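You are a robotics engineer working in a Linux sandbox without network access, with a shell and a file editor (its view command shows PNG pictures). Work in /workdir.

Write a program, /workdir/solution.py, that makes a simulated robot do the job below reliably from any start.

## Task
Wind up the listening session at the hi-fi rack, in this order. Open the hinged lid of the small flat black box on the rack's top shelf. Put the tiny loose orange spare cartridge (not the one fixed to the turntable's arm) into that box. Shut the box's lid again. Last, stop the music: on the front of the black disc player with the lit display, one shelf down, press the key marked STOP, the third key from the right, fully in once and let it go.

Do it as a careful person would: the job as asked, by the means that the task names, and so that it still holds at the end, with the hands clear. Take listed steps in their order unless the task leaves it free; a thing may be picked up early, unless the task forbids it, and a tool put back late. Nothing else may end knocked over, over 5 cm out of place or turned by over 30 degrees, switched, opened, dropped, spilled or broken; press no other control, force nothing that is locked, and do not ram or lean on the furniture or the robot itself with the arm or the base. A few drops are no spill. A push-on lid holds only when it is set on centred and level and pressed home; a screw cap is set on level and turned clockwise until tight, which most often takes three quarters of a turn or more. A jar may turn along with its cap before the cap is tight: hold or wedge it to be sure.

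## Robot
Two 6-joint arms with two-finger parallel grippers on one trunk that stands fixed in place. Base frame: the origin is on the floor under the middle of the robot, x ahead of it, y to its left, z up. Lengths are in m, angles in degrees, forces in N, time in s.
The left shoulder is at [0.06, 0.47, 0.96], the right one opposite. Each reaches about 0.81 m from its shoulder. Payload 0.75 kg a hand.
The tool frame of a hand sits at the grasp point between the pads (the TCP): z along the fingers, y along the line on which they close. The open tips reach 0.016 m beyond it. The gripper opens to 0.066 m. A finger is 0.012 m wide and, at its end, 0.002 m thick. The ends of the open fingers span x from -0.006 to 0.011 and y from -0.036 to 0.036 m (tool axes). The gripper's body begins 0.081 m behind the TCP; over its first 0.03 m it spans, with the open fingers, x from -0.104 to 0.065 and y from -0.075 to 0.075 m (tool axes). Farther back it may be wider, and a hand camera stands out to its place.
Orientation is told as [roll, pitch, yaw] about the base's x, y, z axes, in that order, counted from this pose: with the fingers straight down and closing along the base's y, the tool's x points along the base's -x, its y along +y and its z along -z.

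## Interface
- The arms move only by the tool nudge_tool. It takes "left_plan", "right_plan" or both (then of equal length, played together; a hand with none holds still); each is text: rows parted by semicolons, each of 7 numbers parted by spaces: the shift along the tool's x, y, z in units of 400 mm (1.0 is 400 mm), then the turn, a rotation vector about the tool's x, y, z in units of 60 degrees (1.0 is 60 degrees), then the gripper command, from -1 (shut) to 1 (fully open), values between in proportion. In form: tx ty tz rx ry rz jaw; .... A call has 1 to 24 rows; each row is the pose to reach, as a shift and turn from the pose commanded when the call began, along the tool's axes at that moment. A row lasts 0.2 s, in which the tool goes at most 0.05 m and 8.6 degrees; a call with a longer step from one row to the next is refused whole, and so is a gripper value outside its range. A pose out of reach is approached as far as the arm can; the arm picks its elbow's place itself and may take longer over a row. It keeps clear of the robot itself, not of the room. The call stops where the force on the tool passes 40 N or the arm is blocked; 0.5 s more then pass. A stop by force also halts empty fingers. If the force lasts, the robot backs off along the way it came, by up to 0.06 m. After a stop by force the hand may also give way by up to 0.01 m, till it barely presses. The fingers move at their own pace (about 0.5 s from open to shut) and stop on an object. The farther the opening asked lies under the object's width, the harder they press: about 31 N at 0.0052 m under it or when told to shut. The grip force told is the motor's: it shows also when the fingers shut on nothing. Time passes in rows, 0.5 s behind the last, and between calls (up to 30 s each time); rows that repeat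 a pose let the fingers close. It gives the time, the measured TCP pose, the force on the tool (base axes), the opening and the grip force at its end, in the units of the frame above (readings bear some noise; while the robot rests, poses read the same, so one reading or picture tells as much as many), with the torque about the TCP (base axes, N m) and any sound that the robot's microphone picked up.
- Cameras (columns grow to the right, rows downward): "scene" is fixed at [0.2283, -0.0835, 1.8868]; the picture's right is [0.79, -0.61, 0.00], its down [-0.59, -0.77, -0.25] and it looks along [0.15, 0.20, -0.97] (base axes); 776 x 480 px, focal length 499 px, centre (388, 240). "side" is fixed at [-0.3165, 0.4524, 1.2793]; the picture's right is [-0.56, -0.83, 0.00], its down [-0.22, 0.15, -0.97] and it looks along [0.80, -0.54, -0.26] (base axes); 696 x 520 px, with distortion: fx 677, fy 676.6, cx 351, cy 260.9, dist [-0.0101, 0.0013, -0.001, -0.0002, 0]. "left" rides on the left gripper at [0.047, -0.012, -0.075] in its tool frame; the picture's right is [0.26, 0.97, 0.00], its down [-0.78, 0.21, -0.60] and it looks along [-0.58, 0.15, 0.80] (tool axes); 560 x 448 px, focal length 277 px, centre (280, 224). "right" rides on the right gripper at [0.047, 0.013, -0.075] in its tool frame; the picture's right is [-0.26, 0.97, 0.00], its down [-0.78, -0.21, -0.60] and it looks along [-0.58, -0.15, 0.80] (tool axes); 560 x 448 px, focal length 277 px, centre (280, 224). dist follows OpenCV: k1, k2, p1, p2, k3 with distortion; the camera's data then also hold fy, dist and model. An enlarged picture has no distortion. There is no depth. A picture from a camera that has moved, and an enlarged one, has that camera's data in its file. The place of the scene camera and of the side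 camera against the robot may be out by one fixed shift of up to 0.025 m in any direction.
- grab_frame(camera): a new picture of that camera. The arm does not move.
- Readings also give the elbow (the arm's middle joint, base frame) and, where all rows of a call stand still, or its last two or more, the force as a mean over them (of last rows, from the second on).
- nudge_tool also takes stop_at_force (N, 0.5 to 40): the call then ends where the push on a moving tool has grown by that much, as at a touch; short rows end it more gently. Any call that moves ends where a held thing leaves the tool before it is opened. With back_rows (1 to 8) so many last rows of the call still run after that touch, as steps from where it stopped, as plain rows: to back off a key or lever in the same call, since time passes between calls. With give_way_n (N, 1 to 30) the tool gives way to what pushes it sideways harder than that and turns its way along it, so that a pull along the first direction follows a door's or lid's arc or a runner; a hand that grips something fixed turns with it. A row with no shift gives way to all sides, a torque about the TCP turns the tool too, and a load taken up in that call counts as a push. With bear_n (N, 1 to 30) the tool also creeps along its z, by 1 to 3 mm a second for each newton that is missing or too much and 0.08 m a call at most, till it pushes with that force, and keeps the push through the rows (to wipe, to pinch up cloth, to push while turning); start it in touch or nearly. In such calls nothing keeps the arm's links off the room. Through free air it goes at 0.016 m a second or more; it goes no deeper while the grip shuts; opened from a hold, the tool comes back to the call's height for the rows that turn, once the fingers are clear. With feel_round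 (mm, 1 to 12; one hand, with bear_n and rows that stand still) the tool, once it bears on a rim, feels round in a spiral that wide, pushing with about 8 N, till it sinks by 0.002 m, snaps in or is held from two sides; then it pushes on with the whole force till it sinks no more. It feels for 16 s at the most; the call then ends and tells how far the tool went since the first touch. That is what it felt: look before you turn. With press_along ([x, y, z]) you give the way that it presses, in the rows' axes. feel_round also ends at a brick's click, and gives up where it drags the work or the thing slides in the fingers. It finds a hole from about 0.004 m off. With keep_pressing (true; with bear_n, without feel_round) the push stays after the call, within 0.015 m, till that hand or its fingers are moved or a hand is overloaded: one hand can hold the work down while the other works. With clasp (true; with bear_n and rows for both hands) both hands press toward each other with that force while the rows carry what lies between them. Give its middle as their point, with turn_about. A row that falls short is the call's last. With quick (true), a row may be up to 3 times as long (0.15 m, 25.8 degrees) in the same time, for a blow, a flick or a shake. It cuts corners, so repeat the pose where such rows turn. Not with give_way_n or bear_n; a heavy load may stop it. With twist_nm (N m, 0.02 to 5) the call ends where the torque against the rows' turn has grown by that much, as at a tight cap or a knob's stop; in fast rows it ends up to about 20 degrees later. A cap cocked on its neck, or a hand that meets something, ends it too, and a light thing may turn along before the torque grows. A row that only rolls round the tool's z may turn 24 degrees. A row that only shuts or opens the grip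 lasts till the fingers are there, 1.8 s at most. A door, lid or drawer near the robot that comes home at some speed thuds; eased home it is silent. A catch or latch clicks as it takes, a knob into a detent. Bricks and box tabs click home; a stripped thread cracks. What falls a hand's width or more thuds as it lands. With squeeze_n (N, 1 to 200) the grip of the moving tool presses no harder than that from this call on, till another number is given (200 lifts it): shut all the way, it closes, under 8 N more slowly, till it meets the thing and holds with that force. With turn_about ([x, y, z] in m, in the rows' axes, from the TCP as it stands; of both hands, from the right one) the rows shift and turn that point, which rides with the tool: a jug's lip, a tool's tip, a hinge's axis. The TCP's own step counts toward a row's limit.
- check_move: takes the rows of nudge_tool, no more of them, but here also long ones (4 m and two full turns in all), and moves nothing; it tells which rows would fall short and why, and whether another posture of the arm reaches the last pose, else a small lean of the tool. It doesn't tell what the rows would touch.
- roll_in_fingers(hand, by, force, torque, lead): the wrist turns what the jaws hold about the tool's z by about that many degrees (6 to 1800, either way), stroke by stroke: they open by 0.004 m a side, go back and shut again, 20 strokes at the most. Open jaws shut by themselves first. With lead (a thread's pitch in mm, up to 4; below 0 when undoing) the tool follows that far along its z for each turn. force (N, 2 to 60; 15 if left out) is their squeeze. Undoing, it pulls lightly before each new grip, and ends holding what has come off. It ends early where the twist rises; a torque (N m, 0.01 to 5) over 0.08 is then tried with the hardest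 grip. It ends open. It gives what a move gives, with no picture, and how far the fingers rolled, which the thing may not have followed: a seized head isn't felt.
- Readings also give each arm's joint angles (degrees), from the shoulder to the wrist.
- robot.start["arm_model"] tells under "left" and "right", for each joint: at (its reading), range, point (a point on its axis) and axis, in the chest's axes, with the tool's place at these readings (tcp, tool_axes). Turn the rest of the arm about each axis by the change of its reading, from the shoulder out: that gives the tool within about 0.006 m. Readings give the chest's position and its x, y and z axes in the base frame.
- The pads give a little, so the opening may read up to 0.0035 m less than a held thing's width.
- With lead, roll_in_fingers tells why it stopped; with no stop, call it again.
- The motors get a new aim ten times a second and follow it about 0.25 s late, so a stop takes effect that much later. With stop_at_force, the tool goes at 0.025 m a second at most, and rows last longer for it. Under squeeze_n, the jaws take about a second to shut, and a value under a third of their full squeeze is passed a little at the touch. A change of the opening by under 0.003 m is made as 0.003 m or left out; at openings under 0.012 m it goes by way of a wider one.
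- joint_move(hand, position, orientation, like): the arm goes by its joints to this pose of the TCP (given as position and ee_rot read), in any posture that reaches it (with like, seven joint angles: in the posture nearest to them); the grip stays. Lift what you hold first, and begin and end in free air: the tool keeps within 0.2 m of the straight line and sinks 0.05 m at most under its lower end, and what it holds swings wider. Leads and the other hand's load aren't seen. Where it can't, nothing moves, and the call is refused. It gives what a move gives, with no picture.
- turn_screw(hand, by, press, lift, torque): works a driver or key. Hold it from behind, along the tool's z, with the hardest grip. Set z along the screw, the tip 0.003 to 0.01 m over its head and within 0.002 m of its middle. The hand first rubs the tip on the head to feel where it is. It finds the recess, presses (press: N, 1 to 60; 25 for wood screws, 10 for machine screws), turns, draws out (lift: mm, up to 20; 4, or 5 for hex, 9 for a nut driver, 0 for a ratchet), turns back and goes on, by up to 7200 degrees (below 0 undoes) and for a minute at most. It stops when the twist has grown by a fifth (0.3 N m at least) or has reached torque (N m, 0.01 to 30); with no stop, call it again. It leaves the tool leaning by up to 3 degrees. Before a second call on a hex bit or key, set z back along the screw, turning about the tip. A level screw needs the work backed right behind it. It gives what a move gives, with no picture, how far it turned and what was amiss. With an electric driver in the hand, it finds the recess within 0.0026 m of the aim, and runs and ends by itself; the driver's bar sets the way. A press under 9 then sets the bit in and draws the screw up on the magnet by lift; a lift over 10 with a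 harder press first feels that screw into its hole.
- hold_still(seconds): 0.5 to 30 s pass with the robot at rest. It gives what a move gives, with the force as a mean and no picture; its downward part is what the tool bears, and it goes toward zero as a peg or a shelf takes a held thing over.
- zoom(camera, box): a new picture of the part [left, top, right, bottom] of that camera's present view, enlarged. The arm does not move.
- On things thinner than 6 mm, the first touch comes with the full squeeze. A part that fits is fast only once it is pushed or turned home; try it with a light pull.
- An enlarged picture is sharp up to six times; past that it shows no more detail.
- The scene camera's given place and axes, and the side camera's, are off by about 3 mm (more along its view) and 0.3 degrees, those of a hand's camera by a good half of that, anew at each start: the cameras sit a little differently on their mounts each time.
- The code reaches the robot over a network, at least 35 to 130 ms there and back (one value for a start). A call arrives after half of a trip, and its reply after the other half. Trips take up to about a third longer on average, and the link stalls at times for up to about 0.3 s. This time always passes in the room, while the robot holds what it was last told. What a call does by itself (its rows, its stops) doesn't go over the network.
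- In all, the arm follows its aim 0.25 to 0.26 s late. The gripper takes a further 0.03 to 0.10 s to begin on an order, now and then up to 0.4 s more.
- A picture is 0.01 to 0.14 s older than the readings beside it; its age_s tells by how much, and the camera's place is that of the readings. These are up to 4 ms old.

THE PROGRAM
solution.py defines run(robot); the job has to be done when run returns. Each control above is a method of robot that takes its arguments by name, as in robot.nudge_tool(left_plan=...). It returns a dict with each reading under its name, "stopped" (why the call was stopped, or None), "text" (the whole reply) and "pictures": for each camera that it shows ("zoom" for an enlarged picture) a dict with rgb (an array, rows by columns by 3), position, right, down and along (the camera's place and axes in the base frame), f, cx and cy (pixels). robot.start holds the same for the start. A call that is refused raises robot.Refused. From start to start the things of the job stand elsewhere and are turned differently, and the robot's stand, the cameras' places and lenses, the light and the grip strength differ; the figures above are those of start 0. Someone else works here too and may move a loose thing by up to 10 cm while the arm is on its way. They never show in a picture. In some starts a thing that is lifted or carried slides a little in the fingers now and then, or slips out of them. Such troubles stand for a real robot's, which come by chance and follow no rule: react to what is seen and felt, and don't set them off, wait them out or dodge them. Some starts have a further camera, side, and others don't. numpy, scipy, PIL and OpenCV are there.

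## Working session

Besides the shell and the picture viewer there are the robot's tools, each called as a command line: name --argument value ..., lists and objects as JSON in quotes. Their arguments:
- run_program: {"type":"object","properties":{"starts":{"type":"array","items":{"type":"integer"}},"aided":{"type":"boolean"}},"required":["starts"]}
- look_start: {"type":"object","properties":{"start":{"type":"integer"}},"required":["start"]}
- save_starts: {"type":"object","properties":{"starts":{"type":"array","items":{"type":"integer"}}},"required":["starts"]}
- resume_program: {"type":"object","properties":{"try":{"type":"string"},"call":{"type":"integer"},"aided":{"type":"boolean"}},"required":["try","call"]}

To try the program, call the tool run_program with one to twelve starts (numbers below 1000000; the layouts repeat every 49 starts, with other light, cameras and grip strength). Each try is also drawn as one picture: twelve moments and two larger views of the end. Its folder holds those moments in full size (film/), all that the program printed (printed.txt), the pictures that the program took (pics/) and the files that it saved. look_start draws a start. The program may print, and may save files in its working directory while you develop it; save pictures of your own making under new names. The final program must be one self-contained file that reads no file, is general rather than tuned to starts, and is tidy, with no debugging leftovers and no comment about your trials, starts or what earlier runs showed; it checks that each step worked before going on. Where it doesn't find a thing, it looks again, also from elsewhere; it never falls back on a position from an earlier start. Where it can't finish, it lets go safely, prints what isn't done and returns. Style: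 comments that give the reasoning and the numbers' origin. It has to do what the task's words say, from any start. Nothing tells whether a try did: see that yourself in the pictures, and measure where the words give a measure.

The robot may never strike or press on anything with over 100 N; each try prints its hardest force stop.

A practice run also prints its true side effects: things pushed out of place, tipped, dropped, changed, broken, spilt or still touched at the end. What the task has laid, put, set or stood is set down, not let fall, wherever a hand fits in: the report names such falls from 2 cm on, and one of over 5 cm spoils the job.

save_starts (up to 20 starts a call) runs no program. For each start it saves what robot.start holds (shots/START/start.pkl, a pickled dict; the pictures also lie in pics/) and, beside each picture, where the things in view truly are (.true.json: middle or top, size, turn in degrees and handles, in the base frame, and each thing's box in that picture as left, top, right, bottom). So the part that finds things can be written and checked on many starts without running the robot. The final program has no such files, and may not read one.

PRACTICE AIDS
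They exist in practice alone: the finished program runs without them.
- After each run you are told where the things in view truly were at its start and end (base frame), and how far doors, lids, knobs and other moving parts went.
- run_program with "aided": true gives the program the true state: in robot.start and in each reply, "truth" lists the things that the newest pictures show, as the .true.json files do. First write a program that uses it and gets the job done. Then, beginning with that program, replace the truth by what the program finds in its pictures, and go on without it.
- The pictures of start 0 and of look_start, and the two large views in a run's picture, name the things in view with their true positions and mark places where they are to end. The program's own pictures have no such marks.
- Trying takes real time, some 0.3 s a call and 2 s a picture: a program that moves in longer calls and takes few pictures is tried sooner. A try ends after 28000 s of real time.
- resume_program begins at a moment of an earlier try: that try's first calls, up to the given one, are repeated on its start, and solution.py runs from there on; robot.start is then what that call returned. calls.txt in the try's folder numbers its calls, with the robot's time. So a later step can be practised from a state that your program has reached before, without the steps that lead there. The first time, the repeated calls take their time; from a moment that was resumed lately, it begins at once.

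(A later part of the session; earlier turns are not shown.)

```bash
cd /workdir; cat src/d_view.py src/e_survey.py src/f_box.py src/g_things.py
```

```text
# ---------------------------------------------------------------- pictures

class View:
    """A picture with its camera; that of a hand camera is placed in the rack's frame."""

    def __init__(self, picture, arm=None):
        self.rgb = picture["rgb"]
        self.log = np.log(self.rgb.astype(np.float32) + 12)    # evens out light and shade on black
        self.f, self.centre = picture["f"], np.array([picture["cx"], picture["cy"]])
        axes = nearest_rotation(np.array([picture["right"], picture["down"], picture["along"]]).T)
        self.camera = Pose(axes, picture["position"])
        self.free = np.ones(self.rgb.shape[:2], np.uint8)
        if arm:
            self.joints = arm.joints
            self.mount = arm.read.inv() @ self.camera
            for side in (-1, 1):
                rail = [[x, side * y, -0.066] for x in (-0.03, 0.014) for y in (arm.gap / 2, 0.075)]
                outline = self.pixels(arm.read @ np.vstack([finger_points(side, arm.gap), rail]))
                cv2.fillConvexPoly(self.free, cv2.convexHull(np.clip(outline, -5e3, 5e3).astype(np.int32)), 0)
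            self.free = cv2.erode(self.free, np.ones((9, 9), np.uint8))
            self.camera = arm.pose @ self.mount
            self.lines = self.segments()

    def pixels(self, points):
        local = self.camera.inv() @ points
        return self.centre + self.f * local[..., :2] / np.maximum(local[..., 2:], 1e-3)

    def local_rays(self, pixels):
        pixels = np.asarray(pixels, float)
        rays = np.concatenate([(pixels - self.centre) / self.f, np.ones(pixels.shape[:-1] + (1,))], -1)
        return rays / np.linalg.norm(rays, axis=-1, keepdims=True)

    def on_plane(self, pixels, value, axis=2):
        """Where the rays of these pixels meet the plane on which that coordinate has this value."""
        rays = self.local_rays(pixels) @ self.camera.R.T
        return self.camera.p + rays * (value - self.camera.p[axis]) / rays[..., axis:axis + 1]

    def sample(self, image, pixels):
        at = (np.asarray(pixels) - 0.5).astype(np.float32)
        return cv2.remap(image, at[..., 0], at[..., 1], cv2.INTER_LINEAR, borderMode=cv2.BORDER_REPLICATE)

    def shows(self, pixels):
        """Which of these pixels lie in the picture and not behind a finger."""
        at = np.clip(np.floor(pixels), -1, self.free.shape[::-1]).astype(int) + 1
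        return np.pad(self.free, 1)[at[..., 1], at[..., 0]] > 0

    def segments(self):
        """Straight edges of 25 px or more, as the rays of their two ends in the camera's frame."""
        grey = (255 * (cv2.cvtColor(self.rgb, cv2.COLOR_RGB2GRAY) / 255) ** 0.5).astype(np.uint8)
        found = cv2.createLineSegmentDetector(cv2.LSD_REFINE_STD, 0.8, 0.7, 0.8).detect(grey)[0]
        ends = np.zeros((0, 2, 2)) if found is None else found.reshape(-1, 2, 2) + 0.6
        along = ends[:, :1] + np.linspace(0, 1, 7)[:, None] * (ends[:, 1:] - ends[:, :1])
        long = np.linalg.norm(ends[:, 1] - ends[:, 0], axis=1) >= 25
        return self.local_rays(ends[long & (self.shows(along).mean(1) > 0.8)])


# ---------------------------------------------------------------- calibrating an arm against the room
# The joints read some degrees off, which puts the fingers centimetres off. Nearly all straight
# edges in the room run along x, y or z, so the offsets are those that make them do so in the pictures.

OFFSET_SPREAD = np.radians([1, 0.6, 0.6, 2.5, 2.5, 4])    # how far each joint tends to be off

# Edges of the turntable: the axis that it runs along, then the other two coordinates.
RACK_EDGES = [(0, 0, 0.080), (0, 0, 0.033), (0, -0.0075, COVER_Z), (0, -0.472, COVER_Z),
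              (1, 0, 0.080), (1, 0.0015, 0.033), (1, 0.0105, COVER_Z), (1, 0.0395, 0.008)]


def slant(lines):
    """Angle of each line (the rays of its two ends) from each axis, how well it shows, and the line's length."""
    middle = lines.sum(1) / np.linalg.norm(lines.sum(1), axis=1, keepdims=True)
    half = (lines[:, 1] - lines[:, 0]) / 2
    normals, length = np.cross(middle[:, None], np.eye(3)), np.linalg.norm(half, axis=1)
    clear = np.linalg.norm(normals, axis=2)    # small where the axis points at the camera
    return (normals @ half[:, :, None])[..., 0] / (clear * length[:, None]), clear, length


def calibrate(arm, reach):
    """Fit the joint offsets to all of the arm's pictures, then seek the rack within reach of its place."""
    views = arm.views
    owner = np.concatenate([np.full(len(view.lines), i) for i, view in enumerate(views)])
    in_tool = np.concatenate([view.lines @ view.mount.R.T for view in views])
    joints, each = np.array([view.joints for view in views]), np.arange(len(owner))

    def lines(offset):
        return in_tool @ np.swapaxes(arm.kin.chain(joints + offset)[0], 1, 2)[owner]

    for tolerance in np.repeat(np.radians([4, 2, 1, 0.5, 0.3]), 3):
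        angles, clear, length = slant(lines(arm.offset))
        axis = (np.abs(angles) + (clear < 0.25)).argmin(1)
        spread = np.hypot(tolerance, 0.25 / views[0].f / length)    # a line's ends are good to 0.25 px
        miss = np.abs(angles[each, axis]) / spread
        weight = 0.8 / spread / (1 + (miss / 1.5) ** 2)
        arm.offset = least_squares(lambda x: np.r_[slant(lines(x))[0][each, axis] * weight, x / OFFSET_SPREAD],
                                   arm.offset, x_scale=OFFSET_SPREAD, max_nfev=3).x

    # Each line votes for the shifts of the rack that lay one of the turntable's edges on it.
    eyes = np.array([(arm.pose_at(view.joints + arm.offset) @ view.mount).p for view in views])[owner]
    rays = lines(arm.offset).sum(1)
    across, up = np.arange(-reach, reach, 0.0005), np.arange(-0.01, 0.01, 0.0005)
    votes = np.zeros((2, len(across), len(up))) - 0.2 * (across[:, None] / reach) ** 2    # in doubt, stay
    for along, place, height in RACK_EDGES:
        other, use = 1 - along, (axis == along) & (miss < 2)
        flat = rays[use] / np.hypot(rays[use, other], rays[use, 2])[:, None]
        du, dz = place - eyes[use, other], height - eyes[use, 2]
        depth = du * flat[:, other] + dz * flat[:, 2]
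        met = eyes[use, along] + depth * flat[:, along]
        on_it = (depth > 0) & (np.abs(met - (0.2, -0.24)[along]) < 0.25)
        off = (du + across[:, None, None]) * flat[:, 2] - (dz + up[:, None]) * flat[:, other]
        votes[other] += np.exp(-0.5 * (off / 0.001) ** 2) @ (np.minimum(length[use], 0.2) * on_it)
    level = votes.max(1).sum(0).argmax()
    arm.origin = arm.origin + [*across[votes[:, :, level].argmax(1)], up[level]]
    for view in views:
        view.camera = arm.pose_at(view.joints + arm.offset) @ view.mount
    return votes[:, :, level].max(1).min()


def find_rack(view):
    """Rough origin of the rack from the scene camera, by the yellow label on the black record."""
    label = np.array([0.219, -0.187, 0.110])    # in the rack's frame; it is 0.1 m across
    x, y = np.meshgrid(np.arange(0.2, 1.1, 0.004), np.arange(-0.5, 0.5, 0.004))
    pixels = view.pixels(np.stack([x, y, 0 * x + SHELF_Z + label[2]], -1))
    red, green, blue = np.moveaxis(view.sample(view.log, pixels), -1, 0)
    u, v = np.mgrid[-25:26, -25:26] * 0.004
    radius, sector = np.hypot(u, v), np.floor(np.arctan2(u, v) / np.pi * 4) % 8

    def yellow_over(part):
        return cv2.filter2D(np.minimum(red, green) * 1.5 - blue, -1, np.float32(part) / part.sum())

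    ring = np.sort([yellow_over((radius > 0.058) & (radius < 0.1) & (sector == i)) for i in range(8)], 0)
    _, score, _, (column, row) = cv2.minMaxLoc(yellow_over(radius < 0.045) - ring[-2])
    if score < 0.7:    # the label scores 0.9 or more, patches of floor 0.55 at most
        return None
    return np.array([x[row, column] - label[0], y[row, column] - label[1], SHELF_Z])


# ---------------------------------------------------------------- finding the box
# The box's frame has its origin under the middle of its floor and x toward the hinge.

BOX_LONG, BOX_WIDE, RIM_Z, LID_Z = 0.120, 0.074, 0.026, 0.034
WALL = 0.004        # thickness of its walls and floor
LID_LONG = 0.122    # it stands 2 mm over the front wall
HINGE = np.array([BOX_LONG / 2, 0, RIM_Z])


def bitmap(text):
    return np.array([np.unpackbits(np.frombuffer(bytes.fromhex(row), np.uint8)) for row in text.split()], np.float32)


# "spare stylus" as printed on the middle of the lid, 0.5 mm a pixel. It reads toward the hinge.
LABEL = bitmap("""
    00000000000000000000000c000000 00000000000000000000000c000000 0000000000000000000c000c000000
    0000000100000000000c000c000000 07f1ff0fe1f8fc007f3fc0ec60c3f0 0e39e39c71f9c700e39ce0cc60c638
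    0c01c19c31c18300c19c60cc60ce18 0e01c18031c38300e01c718c60ce00 0f81c183f1838300781c318c60c780
    03f1c18ff183ff803f1c318c60c3f0 0079c19c31830000079c1b0c60c078 0019c19831838000019c1b0c60c018
    0819c19831838000c19c1f0c61c018 0c19e3987981c700c19c0e0c61ce18 0ff1ff1fddc0fe007f0f0e0c7fc7f8
    01c1cc071c8038001e060c041c03e0 0001c0000000000000000c00000000 0001c0000000000000001c00000000
    0001c0000000000000007800000000 0001c0000000000000007000000000""")


def blur(image, sigma):
    return cv2.GaussianBlur(image, (0, 0), sigma)


def flat_patch(view, frame, width, height, pitch):
    """The picture as seen square onto the xy plane of a frame, and where it is shown."""
    u, v = np.meshgrid(np.arange(width) - (width - 1) / 2, (height - 1) / 2 - np.arange(height))
    pixels = view.pixels(frame @ (np.stack([u, v, 0 * u], -1) * pitch))
    return view.sample(view.log[..., :2].mean(-1), pixels), view.shows(pixels)


def unshaded(image, shown):
    """An image less its broad shading, such as the sheen on a lid."""
    shown = np.float32(shown)
    return (image - blur(image * shown, 10) / (blur(shown, 10) + 1e-6)) * shown


def fit_print(view, pattern, frame, pitch):
    """Match a line of print that lies about at this frame.

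    Gives the correlation, the better frame, and how far the print is stretched or slanted,
    which it is if it lies in another plane. Its height tells nothing, as blur adds to that.
    """
    pattern = np.pad(pattern, 12)
    height, width = pattern.shape
    image, shown = flat_patch(view, frame, width + 60, height + 36, pitch)
    if shown[18:-18, 30:-30].mean() < 0.7:
        return 0, frame, 1
    image, pattern = unshaded(image, shown), unshaded(pattern, np.ones_like(pattern))
    soft = max(0.8, 0.6 * np.linalg.norm(frame.p - view.camera.p) / view.f / pitch)    # the camera's own blur
    warp = np.float32([[1, 0, 30], [0, 1, 18]])
    try:
        for sigma in (3, 1.5, 0.5):
            score, warp = cv2.findTransformECC(blur(pattern, np.hypot(sigma, soft)), blur(image, sigma), warp,
                                               cv2.MOTION_AFFINE, (3, 40, 1e-4), shown.astype(np.uint8), 1)
    except cv2.error:
        return 0, frame, 1
    along, across, _ = warp.T
    u, v = warp @ [(width - 1) / 2, (height - 1) / 2, 1] - [(width + 59) / 2, (height + 35) / 2]
    better = frame @ Pose(yawed(np.degrees(np.arctan2(-along[1], along[0]))), [u * pitch, -v * pitch, 0])
    return score, better, np.hypot(np.linalg.norm(along) - 1, along @ across)


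def find_label(view, plane, radius):
    """The best match of the label in the xy plane of a frame, within this radius of its origin; as fit_print."""
    size = int(2000 * radius) + 84
    image, shown = flat_patch(view, plane, size, size, 0.001)
    image = cv2.morphologyEx(blur(image, 1), cv2.MORPH_TOPHAT, np.ones((15, 15), np.uint8)) * shown
    label = blur(cv2.resize(np.pad(LABEL, ((74, 74), (24, 24))), (84, 84), interpolation=cv2.INTER_AREA), 1.3)
    window = np.pad(np.ones((32, 76), np.float32), ((26, 26), (4, 4)))
    guesses = []
    for angle in range(0, 180, 6):    # this blurred, it looks the same from both ends
        spin = cv2.getRotationMatrix2D((41.5, 41.5), angle, 1)
        pattern, mask = (cv2.warpAffine(part, spin, (84, 84)) for part in (label, window))
        pattern = (pattern - (pattern * mask).sum() / mask.sum()) * mask
        match, total, squares = (cv2.matchTemplate(a, b, cv2.TM_CCORR)
                                 for a, b in ((image, pattern), (image, mask), (image * image, mask)))
        match /= np.sqrt(np.maximum(squares - total ** 2 / mask.sum(), 0) + mask.sum() * 1e-4)
        _, score, _, (u, v) = cv2.minMaxLoc(match)
        guesses.append((score, angle, np.array([u - size / 2 + 42, size / 2 - 42 - v, 0]) * 0.001))
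    fits = [fit_print(view, LABEL, plane @ Pose(yawed(angle + end), place), 0.0005)
            for _, angle, place in sorted(guesses, key=lambda guess: -guess[0])[:5] for end in (0, 180)]
    return max(fits, key=lambda fit: fit[0])


def find_box(view, near, radius, lids=(0,)):
    """The box by its label, within a radius of a pose, and which of these angles its lid has; None if it isn't seen."""
    found = []
    for lid in lids:
        label = lid_frame(lid) @ Pose(np.eye(3), [-BOX_LONG / 2, 0, LID_Z - RIM_Z])
        score, frame, strain = find_label(view, near @ label, radius)
        box = frame @ label.inv()
        if score > 0.77 and strain < 0.12:    # the label scores 0.85 or more, other things 0.66 at most
            found.append((strain, Pose(yawed(box.yaw), box.p * [1, 1, 0]), lid))
    return min(found, key=lambda fit: fit[0])[1:] if found else None


def lid_frame(angle):
    """The lid in the box's frame, opened by this angle; its origin is on the hinge."""
    return Pose(turn(Y * np.radians(angle)), HINGE)


def outline(corners, pitch=0.008):
    """Points along a chain of straight edges, and the direction of the edge at each."""
    points, ways = [], []
    for a, b in zip(np.array(corners[:-1]), np.array(corners[1:])):
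        count = int(np.linalg.norm(b - a) / pitch)
        points += list(a + (b - a) * ((np.arange(count) + 0.5) / count)[:, None])
        ways += [(b - a) / np.linalg.norm(b - a)] * count
    return np.array([points, ways])


def three_sides(back, front, half, z):
    return outline([(back, half, z), (front, half, z), (front, -half, z), (back, -half, z)])


RIM_EDGES = np.hstack([three_sides(BOX_LONG / 2, inset - BOX_LONG / 2, BOX_WIDE / 2 - inset, RIM_Z)
                       for inset in (0, WALL)])
LID_EDGES = [three_sides(-0.03, -LID_LONG, BOX_WIDE / 2, z) for z in (0, LID_Z - RIM_Z)]


def edge_fit(view, edges, R, p, sigma):
    """How well these edges lie on edges of the picture, from -1 to 1, for each pose (R[i], p[i])."""
    grey = blur(view.log.mean(-1), sigma)
    slope = np.dstack(np.gradient(grey)[::-1]) * sigma
    points, ways = (part @ np.swapaxes(R, -1, -2) for part in edges)
    points = points + p[:, None]
    pixels = view.pixels(points)
    along = view.pixels(points + 0.001 * ways) - pixels
    along /= np.linalg.norm(along, axis=-1, keepdims=True)
    slope = np.vstack([view.sample(slope, pixels[i:i + 30000]) for i in range(0, len(p), 30000)])
    whole, lengthwise = (slope ** 2).sum(-1), (slope * along).sum(-1) ** 2
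    fit = (whole - 3 * lengthwise) / (whole + 0.02 ** 2)    # steps under some 5 % in brightness count little
    return (np.maximum(fit, -0.5) * view.shows(pixels)).mean(1)


def find_open_box(view, near, reach):
    """The open box by its rim, within this reach along x of a pose; None if it isn't seen."""
    best = np.array([*near.p[:2], near.yaw])
    for spans, steps, sigma in (((reach, 0.02, 12), (0.002, 0.002, 3), 1.5), ((0.002, 0.002, 2), (5e-4, 5e-4, 0.5), 1)):
        grid = np.meshgrid(*[np.arange(-span, span + step / 2, step) for span, step in zip(spans, steps)])
        tried = best + np.stack(grid, -1).reshape(-1, 3)
        R = Rotation.from_euler("z", tried[:, 2:], degrees=True).as_matrix()
        fit = edge_fit(view, RIM_EDGES, R, tried * [1, 1, 0], sigma)
        best = tried[fit.argmax()]
    view.fit = fit.max()
    return Pose(yawed(best[2]), best * [1, 1, 0]) if fit.max() > 0.3 else None


def lid_angle(view, box):
    """How far the lid of this box stands open, by the face of it that the camera sees; 0 if nothing fits."""
    angles = np.arange(6, 106.0)    # under 6 degrees its edges can't be told from the rim's
    lids = [box @ lid_frame(angle) for angle in angles]
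    R, p = np.array([lid.R for lid in lids]), np.array([lid.p for lid in lids])
    inner, outer = (edge_fit(view, edges, R, p, 2) for edges in LID_EDGES)
    side = np.array([(lid.inv() @ view.camera.p)[2] - 0.004 for lid in lids])
    fit = np.where(side < 0, inner, outer) * (np.abs(side) > 0.025)    # edge on, it would fit any one line
    view.lid = np.r_[np.zeros(6), fit]
    return angles[fit.argmax()] if fit.max() > 0.35 else 0


# ---------------------------------------------------------------- finding the cartridge

CARTRIDGE = np.array([0.024, 0.016, 0.015])    # its orange body; a gold stub adds 4 mm at one end
CORNERS = np.array([[x, y, z] for x in (-0.5, 0.5) for y in (-0.5, 0.5) for z in (-0.5, 0.5)])


def orange_blobs(view):
    """Outlines of the deep orange patches (red is about 4 times green), which wood and brass are not."""
    red, green, _ = np.moveaxis(blur(view.rgb.astype(np.float32), 0.7), -1, 0)
    orange = cv2.morphologyEx(red - 2.1 * green, cv2.MORPH_CLOSE, np.ones((3, 3), np.uint8))
    count, labels, stats, _ = cv2.connectedComponentsWithStats(np.uint8((orange > 15) & (orange > 0.15 * red)))
    for i in range(1, count):
        if 25 < stats[i, cv2.CC_STAT_AREA] < 12000:
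            rows, columns = np.nonzero((labels == i) & (orange > 0.4 * np.median(orange[labels == i])))
            yield cv2.convexHull(np.c_[columns, rows].astype(np.int32))[:, 0] + 0.5


def fit_cartridge(view, blob, floor):
    """The pose of a block on this floor whose silhouette is the blob, and the misfit (m)."""
    spokes = np.array([np.cos(np.arange(24) * np.pi / 12), np.sin(np.arange(24) * np.pi / 12)])
    extent = (blob @ spokes).max(0) + 0.2
    middle = view.on_plane((blob.min(0) + blob.max(0)) / 2, floor + CARTRIDGE[2] / 2)
    scale = np.linalg.norm(middle - view.camera.p) / view.f

    def misfit(x):    # edges are good to 1 px, the camera's height to 2 mm
        block = Pose(yawed(x[3]), middle + x[:3] * 0.001) @ (CORNERS * (CARTRIDGE - 0.001))    # less its rounding
        return np.r_[(view.pixels(block) @ spokes).max(0) - extent, x[2] / 2]

    fit = min((least_squares(misfit, [0, 0, 0, yaw], x_scale=[1, 1, 1, 5], loss="soft_l1", f_scale=0.7, max_nfev=20)
               for yaw in (0, 45, 90, 135)), key=lambda fit: fit.cost)
    return Pose(yawed(fit.x[3]), middle + fit.x[:3] * 0.001), np.abs(fit.fun).mean() * scale + abs(fit.x[2]) * 1e-4


def find_cartridge(view, floor=0.0):
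    """The cartridge where it lies in the open on the top shelf, or None.

    The one on the tone arm, the curtains and the floor drop out: their rays don't end on the bare shelf.
    """
    fits = []
    for blob in orange_blobs(view):
        x, y, _ = place = view.on_plane(blob.mean(0), floor + CARTRIDGE[2] / 2)
        ahead = (view.camera.inv() @ place)[2] > 0.03
        on_shelf = shelf_front(y) - 0.01 < x < 0.4 and SHELF_RIGHT < y < SHELF_LEFT + 0.02
        if ahead and on_shelf and (x < 0.03 or not -0.48 < y < 0) and view.shows(blob + 3 * np.sign(blob - blob.mean(0))).all():
            fits.append(fit_cartridge(view, blob, floor))
    pose, misfit = min(fits, key=lambda fit: fit[1], default=(None, 1))
    view.fits = fits
    return pose if misfit < 0.0013 else None


# ---------------------------------------------------------------- finding the key

PANEL = np.array([[0, 0, -1], [-1, 0, 0], [0, 1, 0]])    # axes of the player's front as one reads it
STOP_KEY = np.array([0.018, -0.354, -0.185])             # the middle of its face, in the rack's frame

# "STOP" as printed on it, 0.4 mm a pixel.
STOP_WORD = bitmap("""
    00000000000000 07f1ffc3f83fe0 1ffbffeffe3ff8 1ffdffcfff3ff8 1e383e1e1f3c7c 1e001c1e0f3c3c
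    1fc01c1c07bc7c 0ff81c3c07bff8 03fc1c3c07bff8 007c1c1c073ff0 081c1c1e0f3f80 3c3c1c1f1f3c00
    1ffc1c0ffe3c00 1ff81c07fc3c00 07f01801f83800 00000000000000""")


def find_stop_key(view):
    """The middle of the key that is marked STOP, or None."""
    pattern, frame, pitch = 1 + np.pad(STOP_WORD, ((6, 6), (4, 4))), Pose(PANEL, STOP_KEY), 0.0004
    image = blur(flat_patch(view, frame, 164, 88, pitch)[0], 1)    # 20 mm to either side, 12 mm up and down
    _, _, _, (u, v) = cv2.minMaxLoc(cv2.matchTemplate(image, blur(pattern, 1.5), cv2.TM_CCOEFF_NORMED))
    _, frame, _ = fit_print(view, pattern, frame @ Pose(np.eye(3), np.array([u - 50, 30 - v, 0]) * pitch), pitch)
    word, shown = flat_patch(view, frame, *STOP_WORD.shape[::-1], pitch)    # all keys have that outline
    score = np.corrcoef(word.ravel(), blur(STOP_WORD, 0.8).ravel())[0, 1]
    view.fit = score
    return frame.p if score > 0.7 and shown.mean() > 0.7 else None
```

```bash
cd /workdir; sed -n 1,380p src/h_job.py
```

```text
# ---------------------------------------------------------------- the job

TIPS = np.array([0.002, 0, TIP_Z])        # between the fingertips, in the tool's frame
TIPS_LOW = np.array([0.008, 0, TIP_Z])    # their edge that comes down first on a slant

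# Places of the fingertips with heading, dip and roll. They show the rack from all the ways that
# the hands will work from, and keep 5 cm from it, as its place is known only to 3 cm at first.
SURVEY = {
    "left": [(-0.08, 0.05, 0.28, 0, 75, 0), (-0.10, -0.10, 0.20, -30, 70, 0), (-0.10, 0.02, 0.13, -20, 42, 0),
             (-0.06, 0.12, 0.20, -20, 70, 0), (-0.05, 0.12, 0.15, -45, 50, 0), (0.04, 0.14, 0.13, -95, 50, 0),
             (0.05, 0.18, 0.09, -90, 10, -90)],
    "right": [(-0.08, -0.45, 0.28, 0, 75, 0), (-0.09, -0.30, 0.23, 30, 65, 0), (-0.10, -0.38, 0.14, -15, 55, 0),
              (-0.09, -0.25, 0.08, 25, 38, 0), (-0.09, -0.36, 0.09, 0, 40, -50), (-0.09, -0.36, 0.07, 0, 40, 0)]}

LANE_X, LANE_Y = (0.0, 0.05), 0.074            # here the box's corners pass the plinth, and it can't tip off the shelf
AT_WALL = Pose(yawed(-90), [0.05, 0.066, 0])    # the box with its hinge toward the plinth
CRACK_Z, CRACK_GAP = 0.017, 0.017    # the upper fingertip then lifts the lip by 9 mm; the catch lets go at 4 mm
GRIP_Z = 0.0075    # of the fingertips on the cartridge: their lowest corner then just clears the shelf
STAND_OFF = 0.018    # from the keys, while the hand gets there
CARRY = 0.010      # it is carried this low, so that it comes to no harm if it slips


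def tips_at(place, heading, dip, roll=0, point=TIPS):
    return with_point_at(place, aim(heading, dip, roll), point)


def on_lid(place, z, heading, roll=0):
    return tips_at([place[0], place[1], z], heading, 65, roll, TIPS_LOW)


def edgewise(x, y, z, dip, gap=0.0):
    """The hand on edge and pointing at the plinth's side, with its lower fingertip at this place."""
    return tips_at([x, y, z], -90, dip, -90, TIPS + gap / 2 * Y)


def box_solids(box, lid):
    """The box as cuboids to keep clear of: one if it is shut, else its walls and its lid."""
    x, y = BOX_LONG / 2, BOX_WIDE / 2
    if lid == 0:
        return [(box, (-x, -y, 0), (x, y, LID_Z))]
    return [(box, (-x, -y, 0), (x, WALL - y, RIM_Z)), (box, (-x, y - WALL, 0), (x, y, RIM_Z)),
            (box, (-x, -y, 0), (WALL - x, y, RIM_Z)), (box, (x - WALL, -y, 0), (x, y, RIM_Z)),
            (box @ lid_frame(lid), (-LID_LONG, -y, 0), (0, y, LID_Z - RIM_Z))]


class Job:
    def __init__(self, robot):
        self.robot = robot
        self.left, self.right = Arm(robot, "left"), Arm(robot, "right")
        self.left.other, self.right.other = self.right, self.left
        self.box = self.box_home = self.cartridge = None
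        self.lid = 0

    # ------------------------------------------------------------ looking round

    def look_round(self):
        self.left.origin = self.right.origin = self.seek_rack()
        self.survey(self.left, 0.04)
        self.left.park()
        self.right.origin = self.left.origin
        self.survey(self.right, 0.02)
        self.right.park()

    def seek_rack(self):
        for swing in (0, 0.5, -0.4):    # radians outward at the shoulders, in case an arm hides it
            for arm, out in ((self.left, 1), (self.right, -1)):
                arm.follow(joint_line(arm.goal, arm.rest + [out * swing, 0, 0, 0, 0, 0]))
            origin = find_rack(View(self.robot.grab_frame(camera="scene")["pictures"]["scene"]))
            if origin is not None:
                return origin
        raise Failed("the rack isn't seen")

    def survey(self, arm, reach):
        for _ in self.tour(arm, SURVEY[arm.side]):
            pass
        calibrate(arm, reach)

    def tour(self, arm, places, room=FREE_AIR):
        """Pictures from those of these places that the arm gets to."""
        for x, y, z, *angles in places:
            q = arm.posture(tips_at([x, y, z], *angles))
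            if q is not None and arm.clearance(q) > room:
                arm.go(q, jaw=OPEN)
                yield arm.look()

    # ------------------------------------------------------------ moving the box

    def note_box(self, box, lid=0):
        self.box, self.lid = box, lid
        self.left.obstacles = self.right.obstacles = box_solids(box, lid)

    def seek_box(self):
        """Find the shut box anywhere beside the turntable."""
        for view in self.tour(self.left, [(-0.04, 0.10, 0.18, -25, 68), (0.04, 0.13, 0.18, -40, 68),
                                          (-0.12, 0.06, 0.18, -20, 68), (0.04, 0.16, 0.15, -80, 68)], 0.015):
            found = find_box(view, Pose(np.eye(3), [(self.left.pose @ TIPS)[0] + 0.08, 0.05, 0]), 0.17)
            if found:
                return self.note_box(*found)
        raise Failed("the box isn't seen")

    def hover_over_box(self, heading):
        """Bring the fingertips just over the lid, and make sure that the box is still there."""
        arm = self.left
        for _ in range(5):
            arm.go(on_lid(self.box.p - 0.015 * yawed(heading)[:, 0], LID_Z + 0.025, heading), jaw=0.058)
            expected, found = self.box, find_box(arm.look(), self.box, 0.07)
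            if found is None:
                self.seek_box()
                continue
            self.note_box(*found)
            if self.box.apart(expected)[0] < 0.02:
                return
        raise Failed("the box isn't seen under the hand")

    def bring_box(self, goal, near, straight):
        """Drag the shut box with two fingertips on its lid till it is this near (m, degrees) to a pose.

        The tips are too close together to twist it on the spot against the shelf's friction,
        but while it slides it turns with them, by some 80 %. So it is turned on a zigzag.
        """
        for _ in range(12):
            heading = -66 - np.clip(wrap(goal.yaw - self.box.yaw), -50, 50) / 2
            self.hover_over_box(heading)
            box, rest = self.box, wrap(goal.yaw - self.box.yaw)
            self.box_home = self.box_home or box
            if abs(rest) < straight and box.apart(goal)[0] < near:
                return True
            angle, way = np.clip(1.25 * rest, -52, 52) if abs(rest) >= straight / 2 else 0, []
            if abs(angle) > 12:
                first, passes = int(box.p[0] < np.mean(LANE_X)), int(np.ceil(abs(angle) / 17.5))
                way = [(np.array([box.p[0], LANE_Y, 0]), 0)]
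                way += [(np.array([LANE_X[(first + i) % 2], LANE_Y, 0]), angle * (i + 1) / passes) for i in range(passes)]
            if abs(rest) < 36:    # the box trails the tips by some 4 mm
                step = goal.p - (way[-1][0] if way else box.p)
                way.append((goal.p + 0.004 * step / max(np.linalg.norm(step), 0.004), angle))
            self.stroke(heading, way)
        return False

    def stroke(self, heading, way):
        """Press on the middle of the lid, and go through these places and turns."""
        arm, box = self.left, self.box
        self.feel_lid(heading)
        sunk = LID_Z - 0.009    # the arm gives 1 to 2 N a millimetre
        place, turned = way[-1]
        roll = -2.5 * np.sign(turned)    # the soft wrist would otherwise roll off the finger that has to push
        arm.slide([on_lid(box.p, sunk, heading)] + [on_lid(p, sunk, heading + a, roll) for p, a in way],
                  step=0.008, angle=4)
        arm.ease()
        arm.slide([arm.pose.shifted(0.025 * Z)])
        self.note_box(Pose(yawed(box.yaw + 0.8 * turned), place))

    def feel_lid(self, heading):
        """Come down till the fingertips no longer follow. That gives the rack's height better than the pictures do."""
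        arm, height = self.left, np.inf
        arm.slide([on_lid(self.box.p, LID_Z + 0.008, heading)], step=0.008)
        for z in LID_Z - np.arange(0.004, 0.02, 0.004):
            arm.slide([on_lid(self.box.p, z, heading)], step=0.008)
            before, height = height, (arm.pose @ TIPS_LOW)[2]
            if before - height < 0.002:
                arm.origin = arm.origin + np.clip(before - LID_Z, -0.005, 0.005) * Z
                return

    # ------------------------------------------------------------ the lid

    def open_lid(self):
        """The box is too wide to grip and too light to stay put under a pull on its lid. So it is turned
        with its hinge to the plinth, which holds it while two fingertips spread the lid from the body."""
        if self.box is None:
            self.seek_box()
        for push in (25, 28, 30, 28, 32, 30):    # as read, with some 6 N of friction
            self.bring_lid_down()
            if not self.bring_box(AT_WALL, 0.012, 8):
                raise Failed("the box doesn't follow the fingers")
            wall = self.crack_lid(push)
            if abs(wall - BOX_LONG) < 0.012 and any(self.get_under_lid(wall) for _ in range(2)):
                self.left.origin = self.left.origin + (wall - BOX_LONG) * Y    # touch is surer than the pictures
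                self.raise_lid()
            if self.look_into_box():
                return
        raise Failed("the lid doesn't open")

    def crack_lid(self, push):
        """Push the box to the plinth with the lower fingertip, which sticks to the wall by friction, and
        lift the lid's lip out of its catch with the upper one. Gives the y at which the wall was felt."""
        arm, x, front = self.left, self.box.p[0], (self.box @ (-BOX_LONG / 2 * X))[1]
        arm.go(edgewise(x, front + 0.034, CRACK_Z, -4), jaw=0)    # pointing up keeps the upper tip off the wall
        arm.slide([edgewise(x, front + 0.012, CRACK_Z, -4)], step=0.008)
        arm.true_up()
        drift = 0
        for y in BOX_LONG - np.arange(0.010, 0.045, 0.004):    # the outstretched arm gives only 0.6 N a millimetre
            if arm.slide([edgewise(x - drift, y, CRACK_Z, -4)], step=0.005):
                y += 0.005    # the force passed the robot's limit
                break
            tip = arm.pose @ TIPS
            if arm.force[1] > push or np.linalg.norm(arm.force) > 36 or tip[1] < BOX_LONG - 0.012:
                break
            drift += 0.6 * (tip[0] - x)    # the wrist swerves, which would use up the friction
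        wall = (arm.pose @ TIPS)[1]
        arm.slide([edgewise(x - drift, y, CRACK_Z, -4, CRACK_GAP)], step=0.004, jaw=CRACK_GAP)
        arm.slide([edgewise(x, BOX_LONG + 0.018, CRACK_Z, -4, CRACK_GAP)], step=0.008)
        return wall

    def get_under_lid(self, wall):
        """Touch the wall again, lift the freed lid by its lip, and dip the hand about the lower tip.

        The upper tip can only go in if the lid has come up; else it pushes the lower one 8 mm off the wall, not 3.
        """
        arm, x = self.left, self.box.p[0]
        arm.slide([edgewise(x, wall + 0.015, CRACK_Z, -2)], step=0.004, jaw=0)
        arm.slide([edgewise(x, wall - 0.010, CRACK_Z, -2)], step=0.005)
        arm.slide([edgewise(x, wall - 0.010, CRACK_Z + 0.001, 0, CRACK_GAP)], step=0.004, jaw=CRACK_GAP)
        arm.slide([edgewise(x, wall - 0.005, CRACK_Z + 0.002, 25, CRACK_GAP)], step=0.004, angle=4)
        if (arm.pose @ (TIPS + CRACK_GAP / 2 * Y))[1] < wall + 0.0055:
            return True
        arm.slide([edgewise(x, wall + 0.03, CRACK_Z, 15, CRACK_GAP)], step=0.006, jaw=0.012)
        return False

    def raise_lid(self):
        """With the upper fingertip under it, swing the lid up and lay it flat against the plinth.

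        The last push is under the plinth's top edge, so that a gap for a finger stays between lid and cover.
        """
        arm, x, gap = self.left, self.box.p[0], 0.045
        arm.slide([edgewise(x, BOX_LONG, 0.017, 35, 0.030)], step=0.004, angle=4, jaw=0.030)
        arm.slide([edgewise(x, BOX_LONG + 0.002, 0.017, 35, gap)], step=0.004, jaw=gap)
        arm.slide([edgewise(x, BOX_LONG + 0.007, z, 35, gap) for z in (0.019, RIM_Z + 0.011)], step=0.006)    # over the wall
        arm.slide([edgewise(x, y, z, 33, -gap) for y, z in ((0.080, 0.081), (0.055, 0.090))], step=0.007)
        arm.slide([edgewise(x, y, z, 36, -0.02) for y, z in ((0.030, 0.085), (0.014, 0.072), (0.003, 0.070))],
                  step=0.006, jaw=0.02)
        arm.slide([edgewise(x, 0.03, 0.075, 36, -0.02), edgewise(x, 0.10, 0.11, 30, -0.02)])
        self.note_box(Pose(AT_WALL.R, [x, 0.068, 0]), 90)

    def look_into_box(self):
        """Look at the box from the side; gives that picture if its lid is up, else None."""
        x = self.box.p[0]
        for view in self.tour(self.left, [(x - 0.10, 0.08, 0.16, -20, 62), (x - 0.09, 0.08, 0.10, -20, 50),
                                          (x - 0.13, 0.09, 0.19, -15, 68)], 0.015):
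            found = find_box(view, self.box, 0.11, lids=range(0, 33, 8))    # further up, the label faces away
            if found:
                return self.note_box(*found)
            box = find_open_box(view, self.box, 0.11)
            lid = lid_angle(view, box) if box else 0
            if lid:
                self.note_box(box, lid)
                return view if lid > 78 else None
        return self.seek_box()

    def shut_lid(self):
        """Shut it, and put the box back. A stiff catch is pressed home there, where the shelf backs the lip."""
        heard = len(self.left.sounds)
        self.bring_lid_down()
        self.put_box_back()
        for _ in range(2):
            if not self.left.clicked(heard):
                self.press_lid(self.box @ ((0.012 - BOX_LONG / 2) * X))
                self.put_box_back()
        if not self.left.clicked(heard):
            raise Failed("the lid's catch doesn't click")

    def bring_lid_down(self):
        for _ in range(4):
            if self.lid == 0:
                return
            if self.lid > 35:
                self.lower_lid()
            self.press_lid([self.box.p[0], SHELF_LEFT - 0.010])    # any further out, the box would tip
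            self.look_into_box()
        raise Failed("the lid doesn't come down")

    def lower_lid(self):
        """Hook the fingers behind the lid's top and bring it down.

        Between an upright lid and the cover there is barely room for one fingertip, which may land on the
        lid's edge instead. That drags it too, but would jam further down. So the hook is then set anew.
        """
        if self.lid > 80:
            self.sweep_lid([(self.lid, 0.140), (self.lid, 0.114), (72, 0.113), (72, 0.140)], 0.032)
            self.note_box(self.box, 73)
        hook = self.lid + 10
        arc = zip(np.linspace(hook, 30, 6), np.linspace(0.108, 0.098, 6))    # inward: that pins the light box
        self.sweep_lid([(hook, 0.140), *arc], 0)
        self.left.ease()
        self.left.slide([self.left.pose.shifted(0.015 * Z - 0.05 * self.left.pose.R[:, 2])], step=0.01)
        self.note_box(self.box, 28)

    def sweep_lid(self, places, gap):
        """Take the upper fingertip through places 6 mm behind the lid, given by its angle and the radius."""
        arm = self.left

        def behind(angle, radius, lean):
            _, y, z = self.box @ lid_frame(angle) @ (-radius, 0, LID_Z - RIM_Z + 0.006)
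            R = turn(-np.radians(lean) * Y) @ aim(-90, np.clip(angle - 20, 28, 58), -90)
            return with_point_at([self.box.p[0], max(y, -0.004), z], R, TIPS - gap / 2 * Y)    # the cover is at -0.0075

        for lean in (0, 12, 24):    # toward the robot, for more reach
            poses = [behind(*place, lean) for place in places]
            q = arm.posture(poses[0].shifted(0.012 * (Y + Z)))
            if q is not None and arm.track(poses, q) is not None:
                break
        arm.go(q, jaw=gap)
        arm.slide(poses[:1], step=0.008)
        arm.true_up()
        arm.slide(poses[1:], step=0.006)

    def press_lid(self, place):
        """Press down on the lid here, in steps, till its catch clicks."""
        arm = self.left
        arm.go(on_lid(place, LID_Z + 0.025 + 0.09 * np.tan(np.radians(self.lid)), -76), jaw=0.02)
        heard = len(arm.sounds)
        for z in LID_Z - np.arange(0.002, 0.045, 0.004):
            stopped = arm.slide([on_lid(place, z, -76)], step=0.006)
            missed = (arm.pose @ TIPS_LOW)[2] < RIM_Z - 0.002
            if stopped or missed or arm.clicked(heard) or np.linalg.norm(arm.force) > 33:
                break
        arm.ease()
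        arm.slide([arm.pose.shifted(0.03 * Z)])
        self.note_box(self.box)

    def put_box_back(self):
        """Back to where it stood: it counts as in place within 5 cm and 30 degrees."""
        self.bring_box(self.box_home, 0.012, 10)
        distance, angle = self.box.apart(self.box_home)
        if distance > 0.04 or angle > 25:
            raise Failed("the box doesn't go back to its place")

    # ------------------------------------------------------------ the cartridge

    def seek_cartridge(self, arm=None):
        """Look along the shelf, beginning with this arm's camera."""
        for arm in (self.right, self.left) if arm is self.right else (self.left, self.right):
            arm.other.park()
            for view in self.tour(arm, CARTRIDGE_LOOKS[arm.side], 0.015):
                self.cartridge = find_cartridge(view)
                if self.cartridge:
                    return
        raise Failed("the cartridge isn't seen")

    def plan_to_box(self, cartridge):
        """A grip of the left hand, and the poses that carry the cartridge from there into the box; or None."""
        y = cartridge.p[1]
        low, high = GRIP_Z + CARRY, RIM_Z + 0.02
        inside = self.box.p[:2] + (0.006, 0.012)    # leaves the slanting fingers most room between the walls
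        beside = [min(-0.03, self.box.p[0] - 0.08), inside[1] - 0.01]
        for heading, dip, q in grips(self.left, cartridge):
            # Only a steeper hand fits into the box. Tilted by under 35 degrees, the cartridge settles flat.
            steep = [(h, d) for d in (62, 55, 68) for h in (-30, -20, -45) if d - dip <= 35]
            free = [(h, d) for h in (15, 0, -15, -30, -45, -60) for d in (27, 36, 45, 55, 65, 72)]
            stations = [(lifted(cartridge), None)]
            if y < -0.05:
                stations += [((-0.021, y + 0.04, low), None), ((-0.023, -0.005, low), free)]
            stations += [((*beside, low + 0.003), free), ((*beside, high), free), ((*inside, high), steep),
                         ((*inside, WALL + 0.009), None)]
            poses = find_way(self.left, q, (heading, dip), stations, set())
            if poses:
                return heading, dip, poses
        return None

    def plan_relay(self, cartridge):
        """A grip of the right hand, and poses that set the cartridge down where the left one gets it; or None."""
        y = cartridge.p[1]
        for heading, dip, q in grips(self.right, cartridge):
            plans = []
            for to in np.arange(-0.04, y + 0.02, -0.025):
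                ends = [(h, dip) for h in (0, 15, -15, 30)
                        if next(grips(self.left, Pose(yawed(h), [-0.021, to, 0])), None)]
                stations = [(lifted(cartridge), None), ((-0.021, to, GRIP_Z + CARRY), ends),
                            ((-0.021, to, GRIP_Z - 0.001), None)]
                poses = find_way(self.right, q, (heading, dip), stations, set())
                if poses:
                    plans.append((heading, dip, poses))
            if plans:
                return plans[len(plans) // 2]    # well within the reach of both
        return None

    def stow_cartridge(self):
        seen = (find_cartridge(view) for view in self.right.views + self.left.views)
        self.cartridge = next(filter(None, seen), None)
        arm = self.left
```

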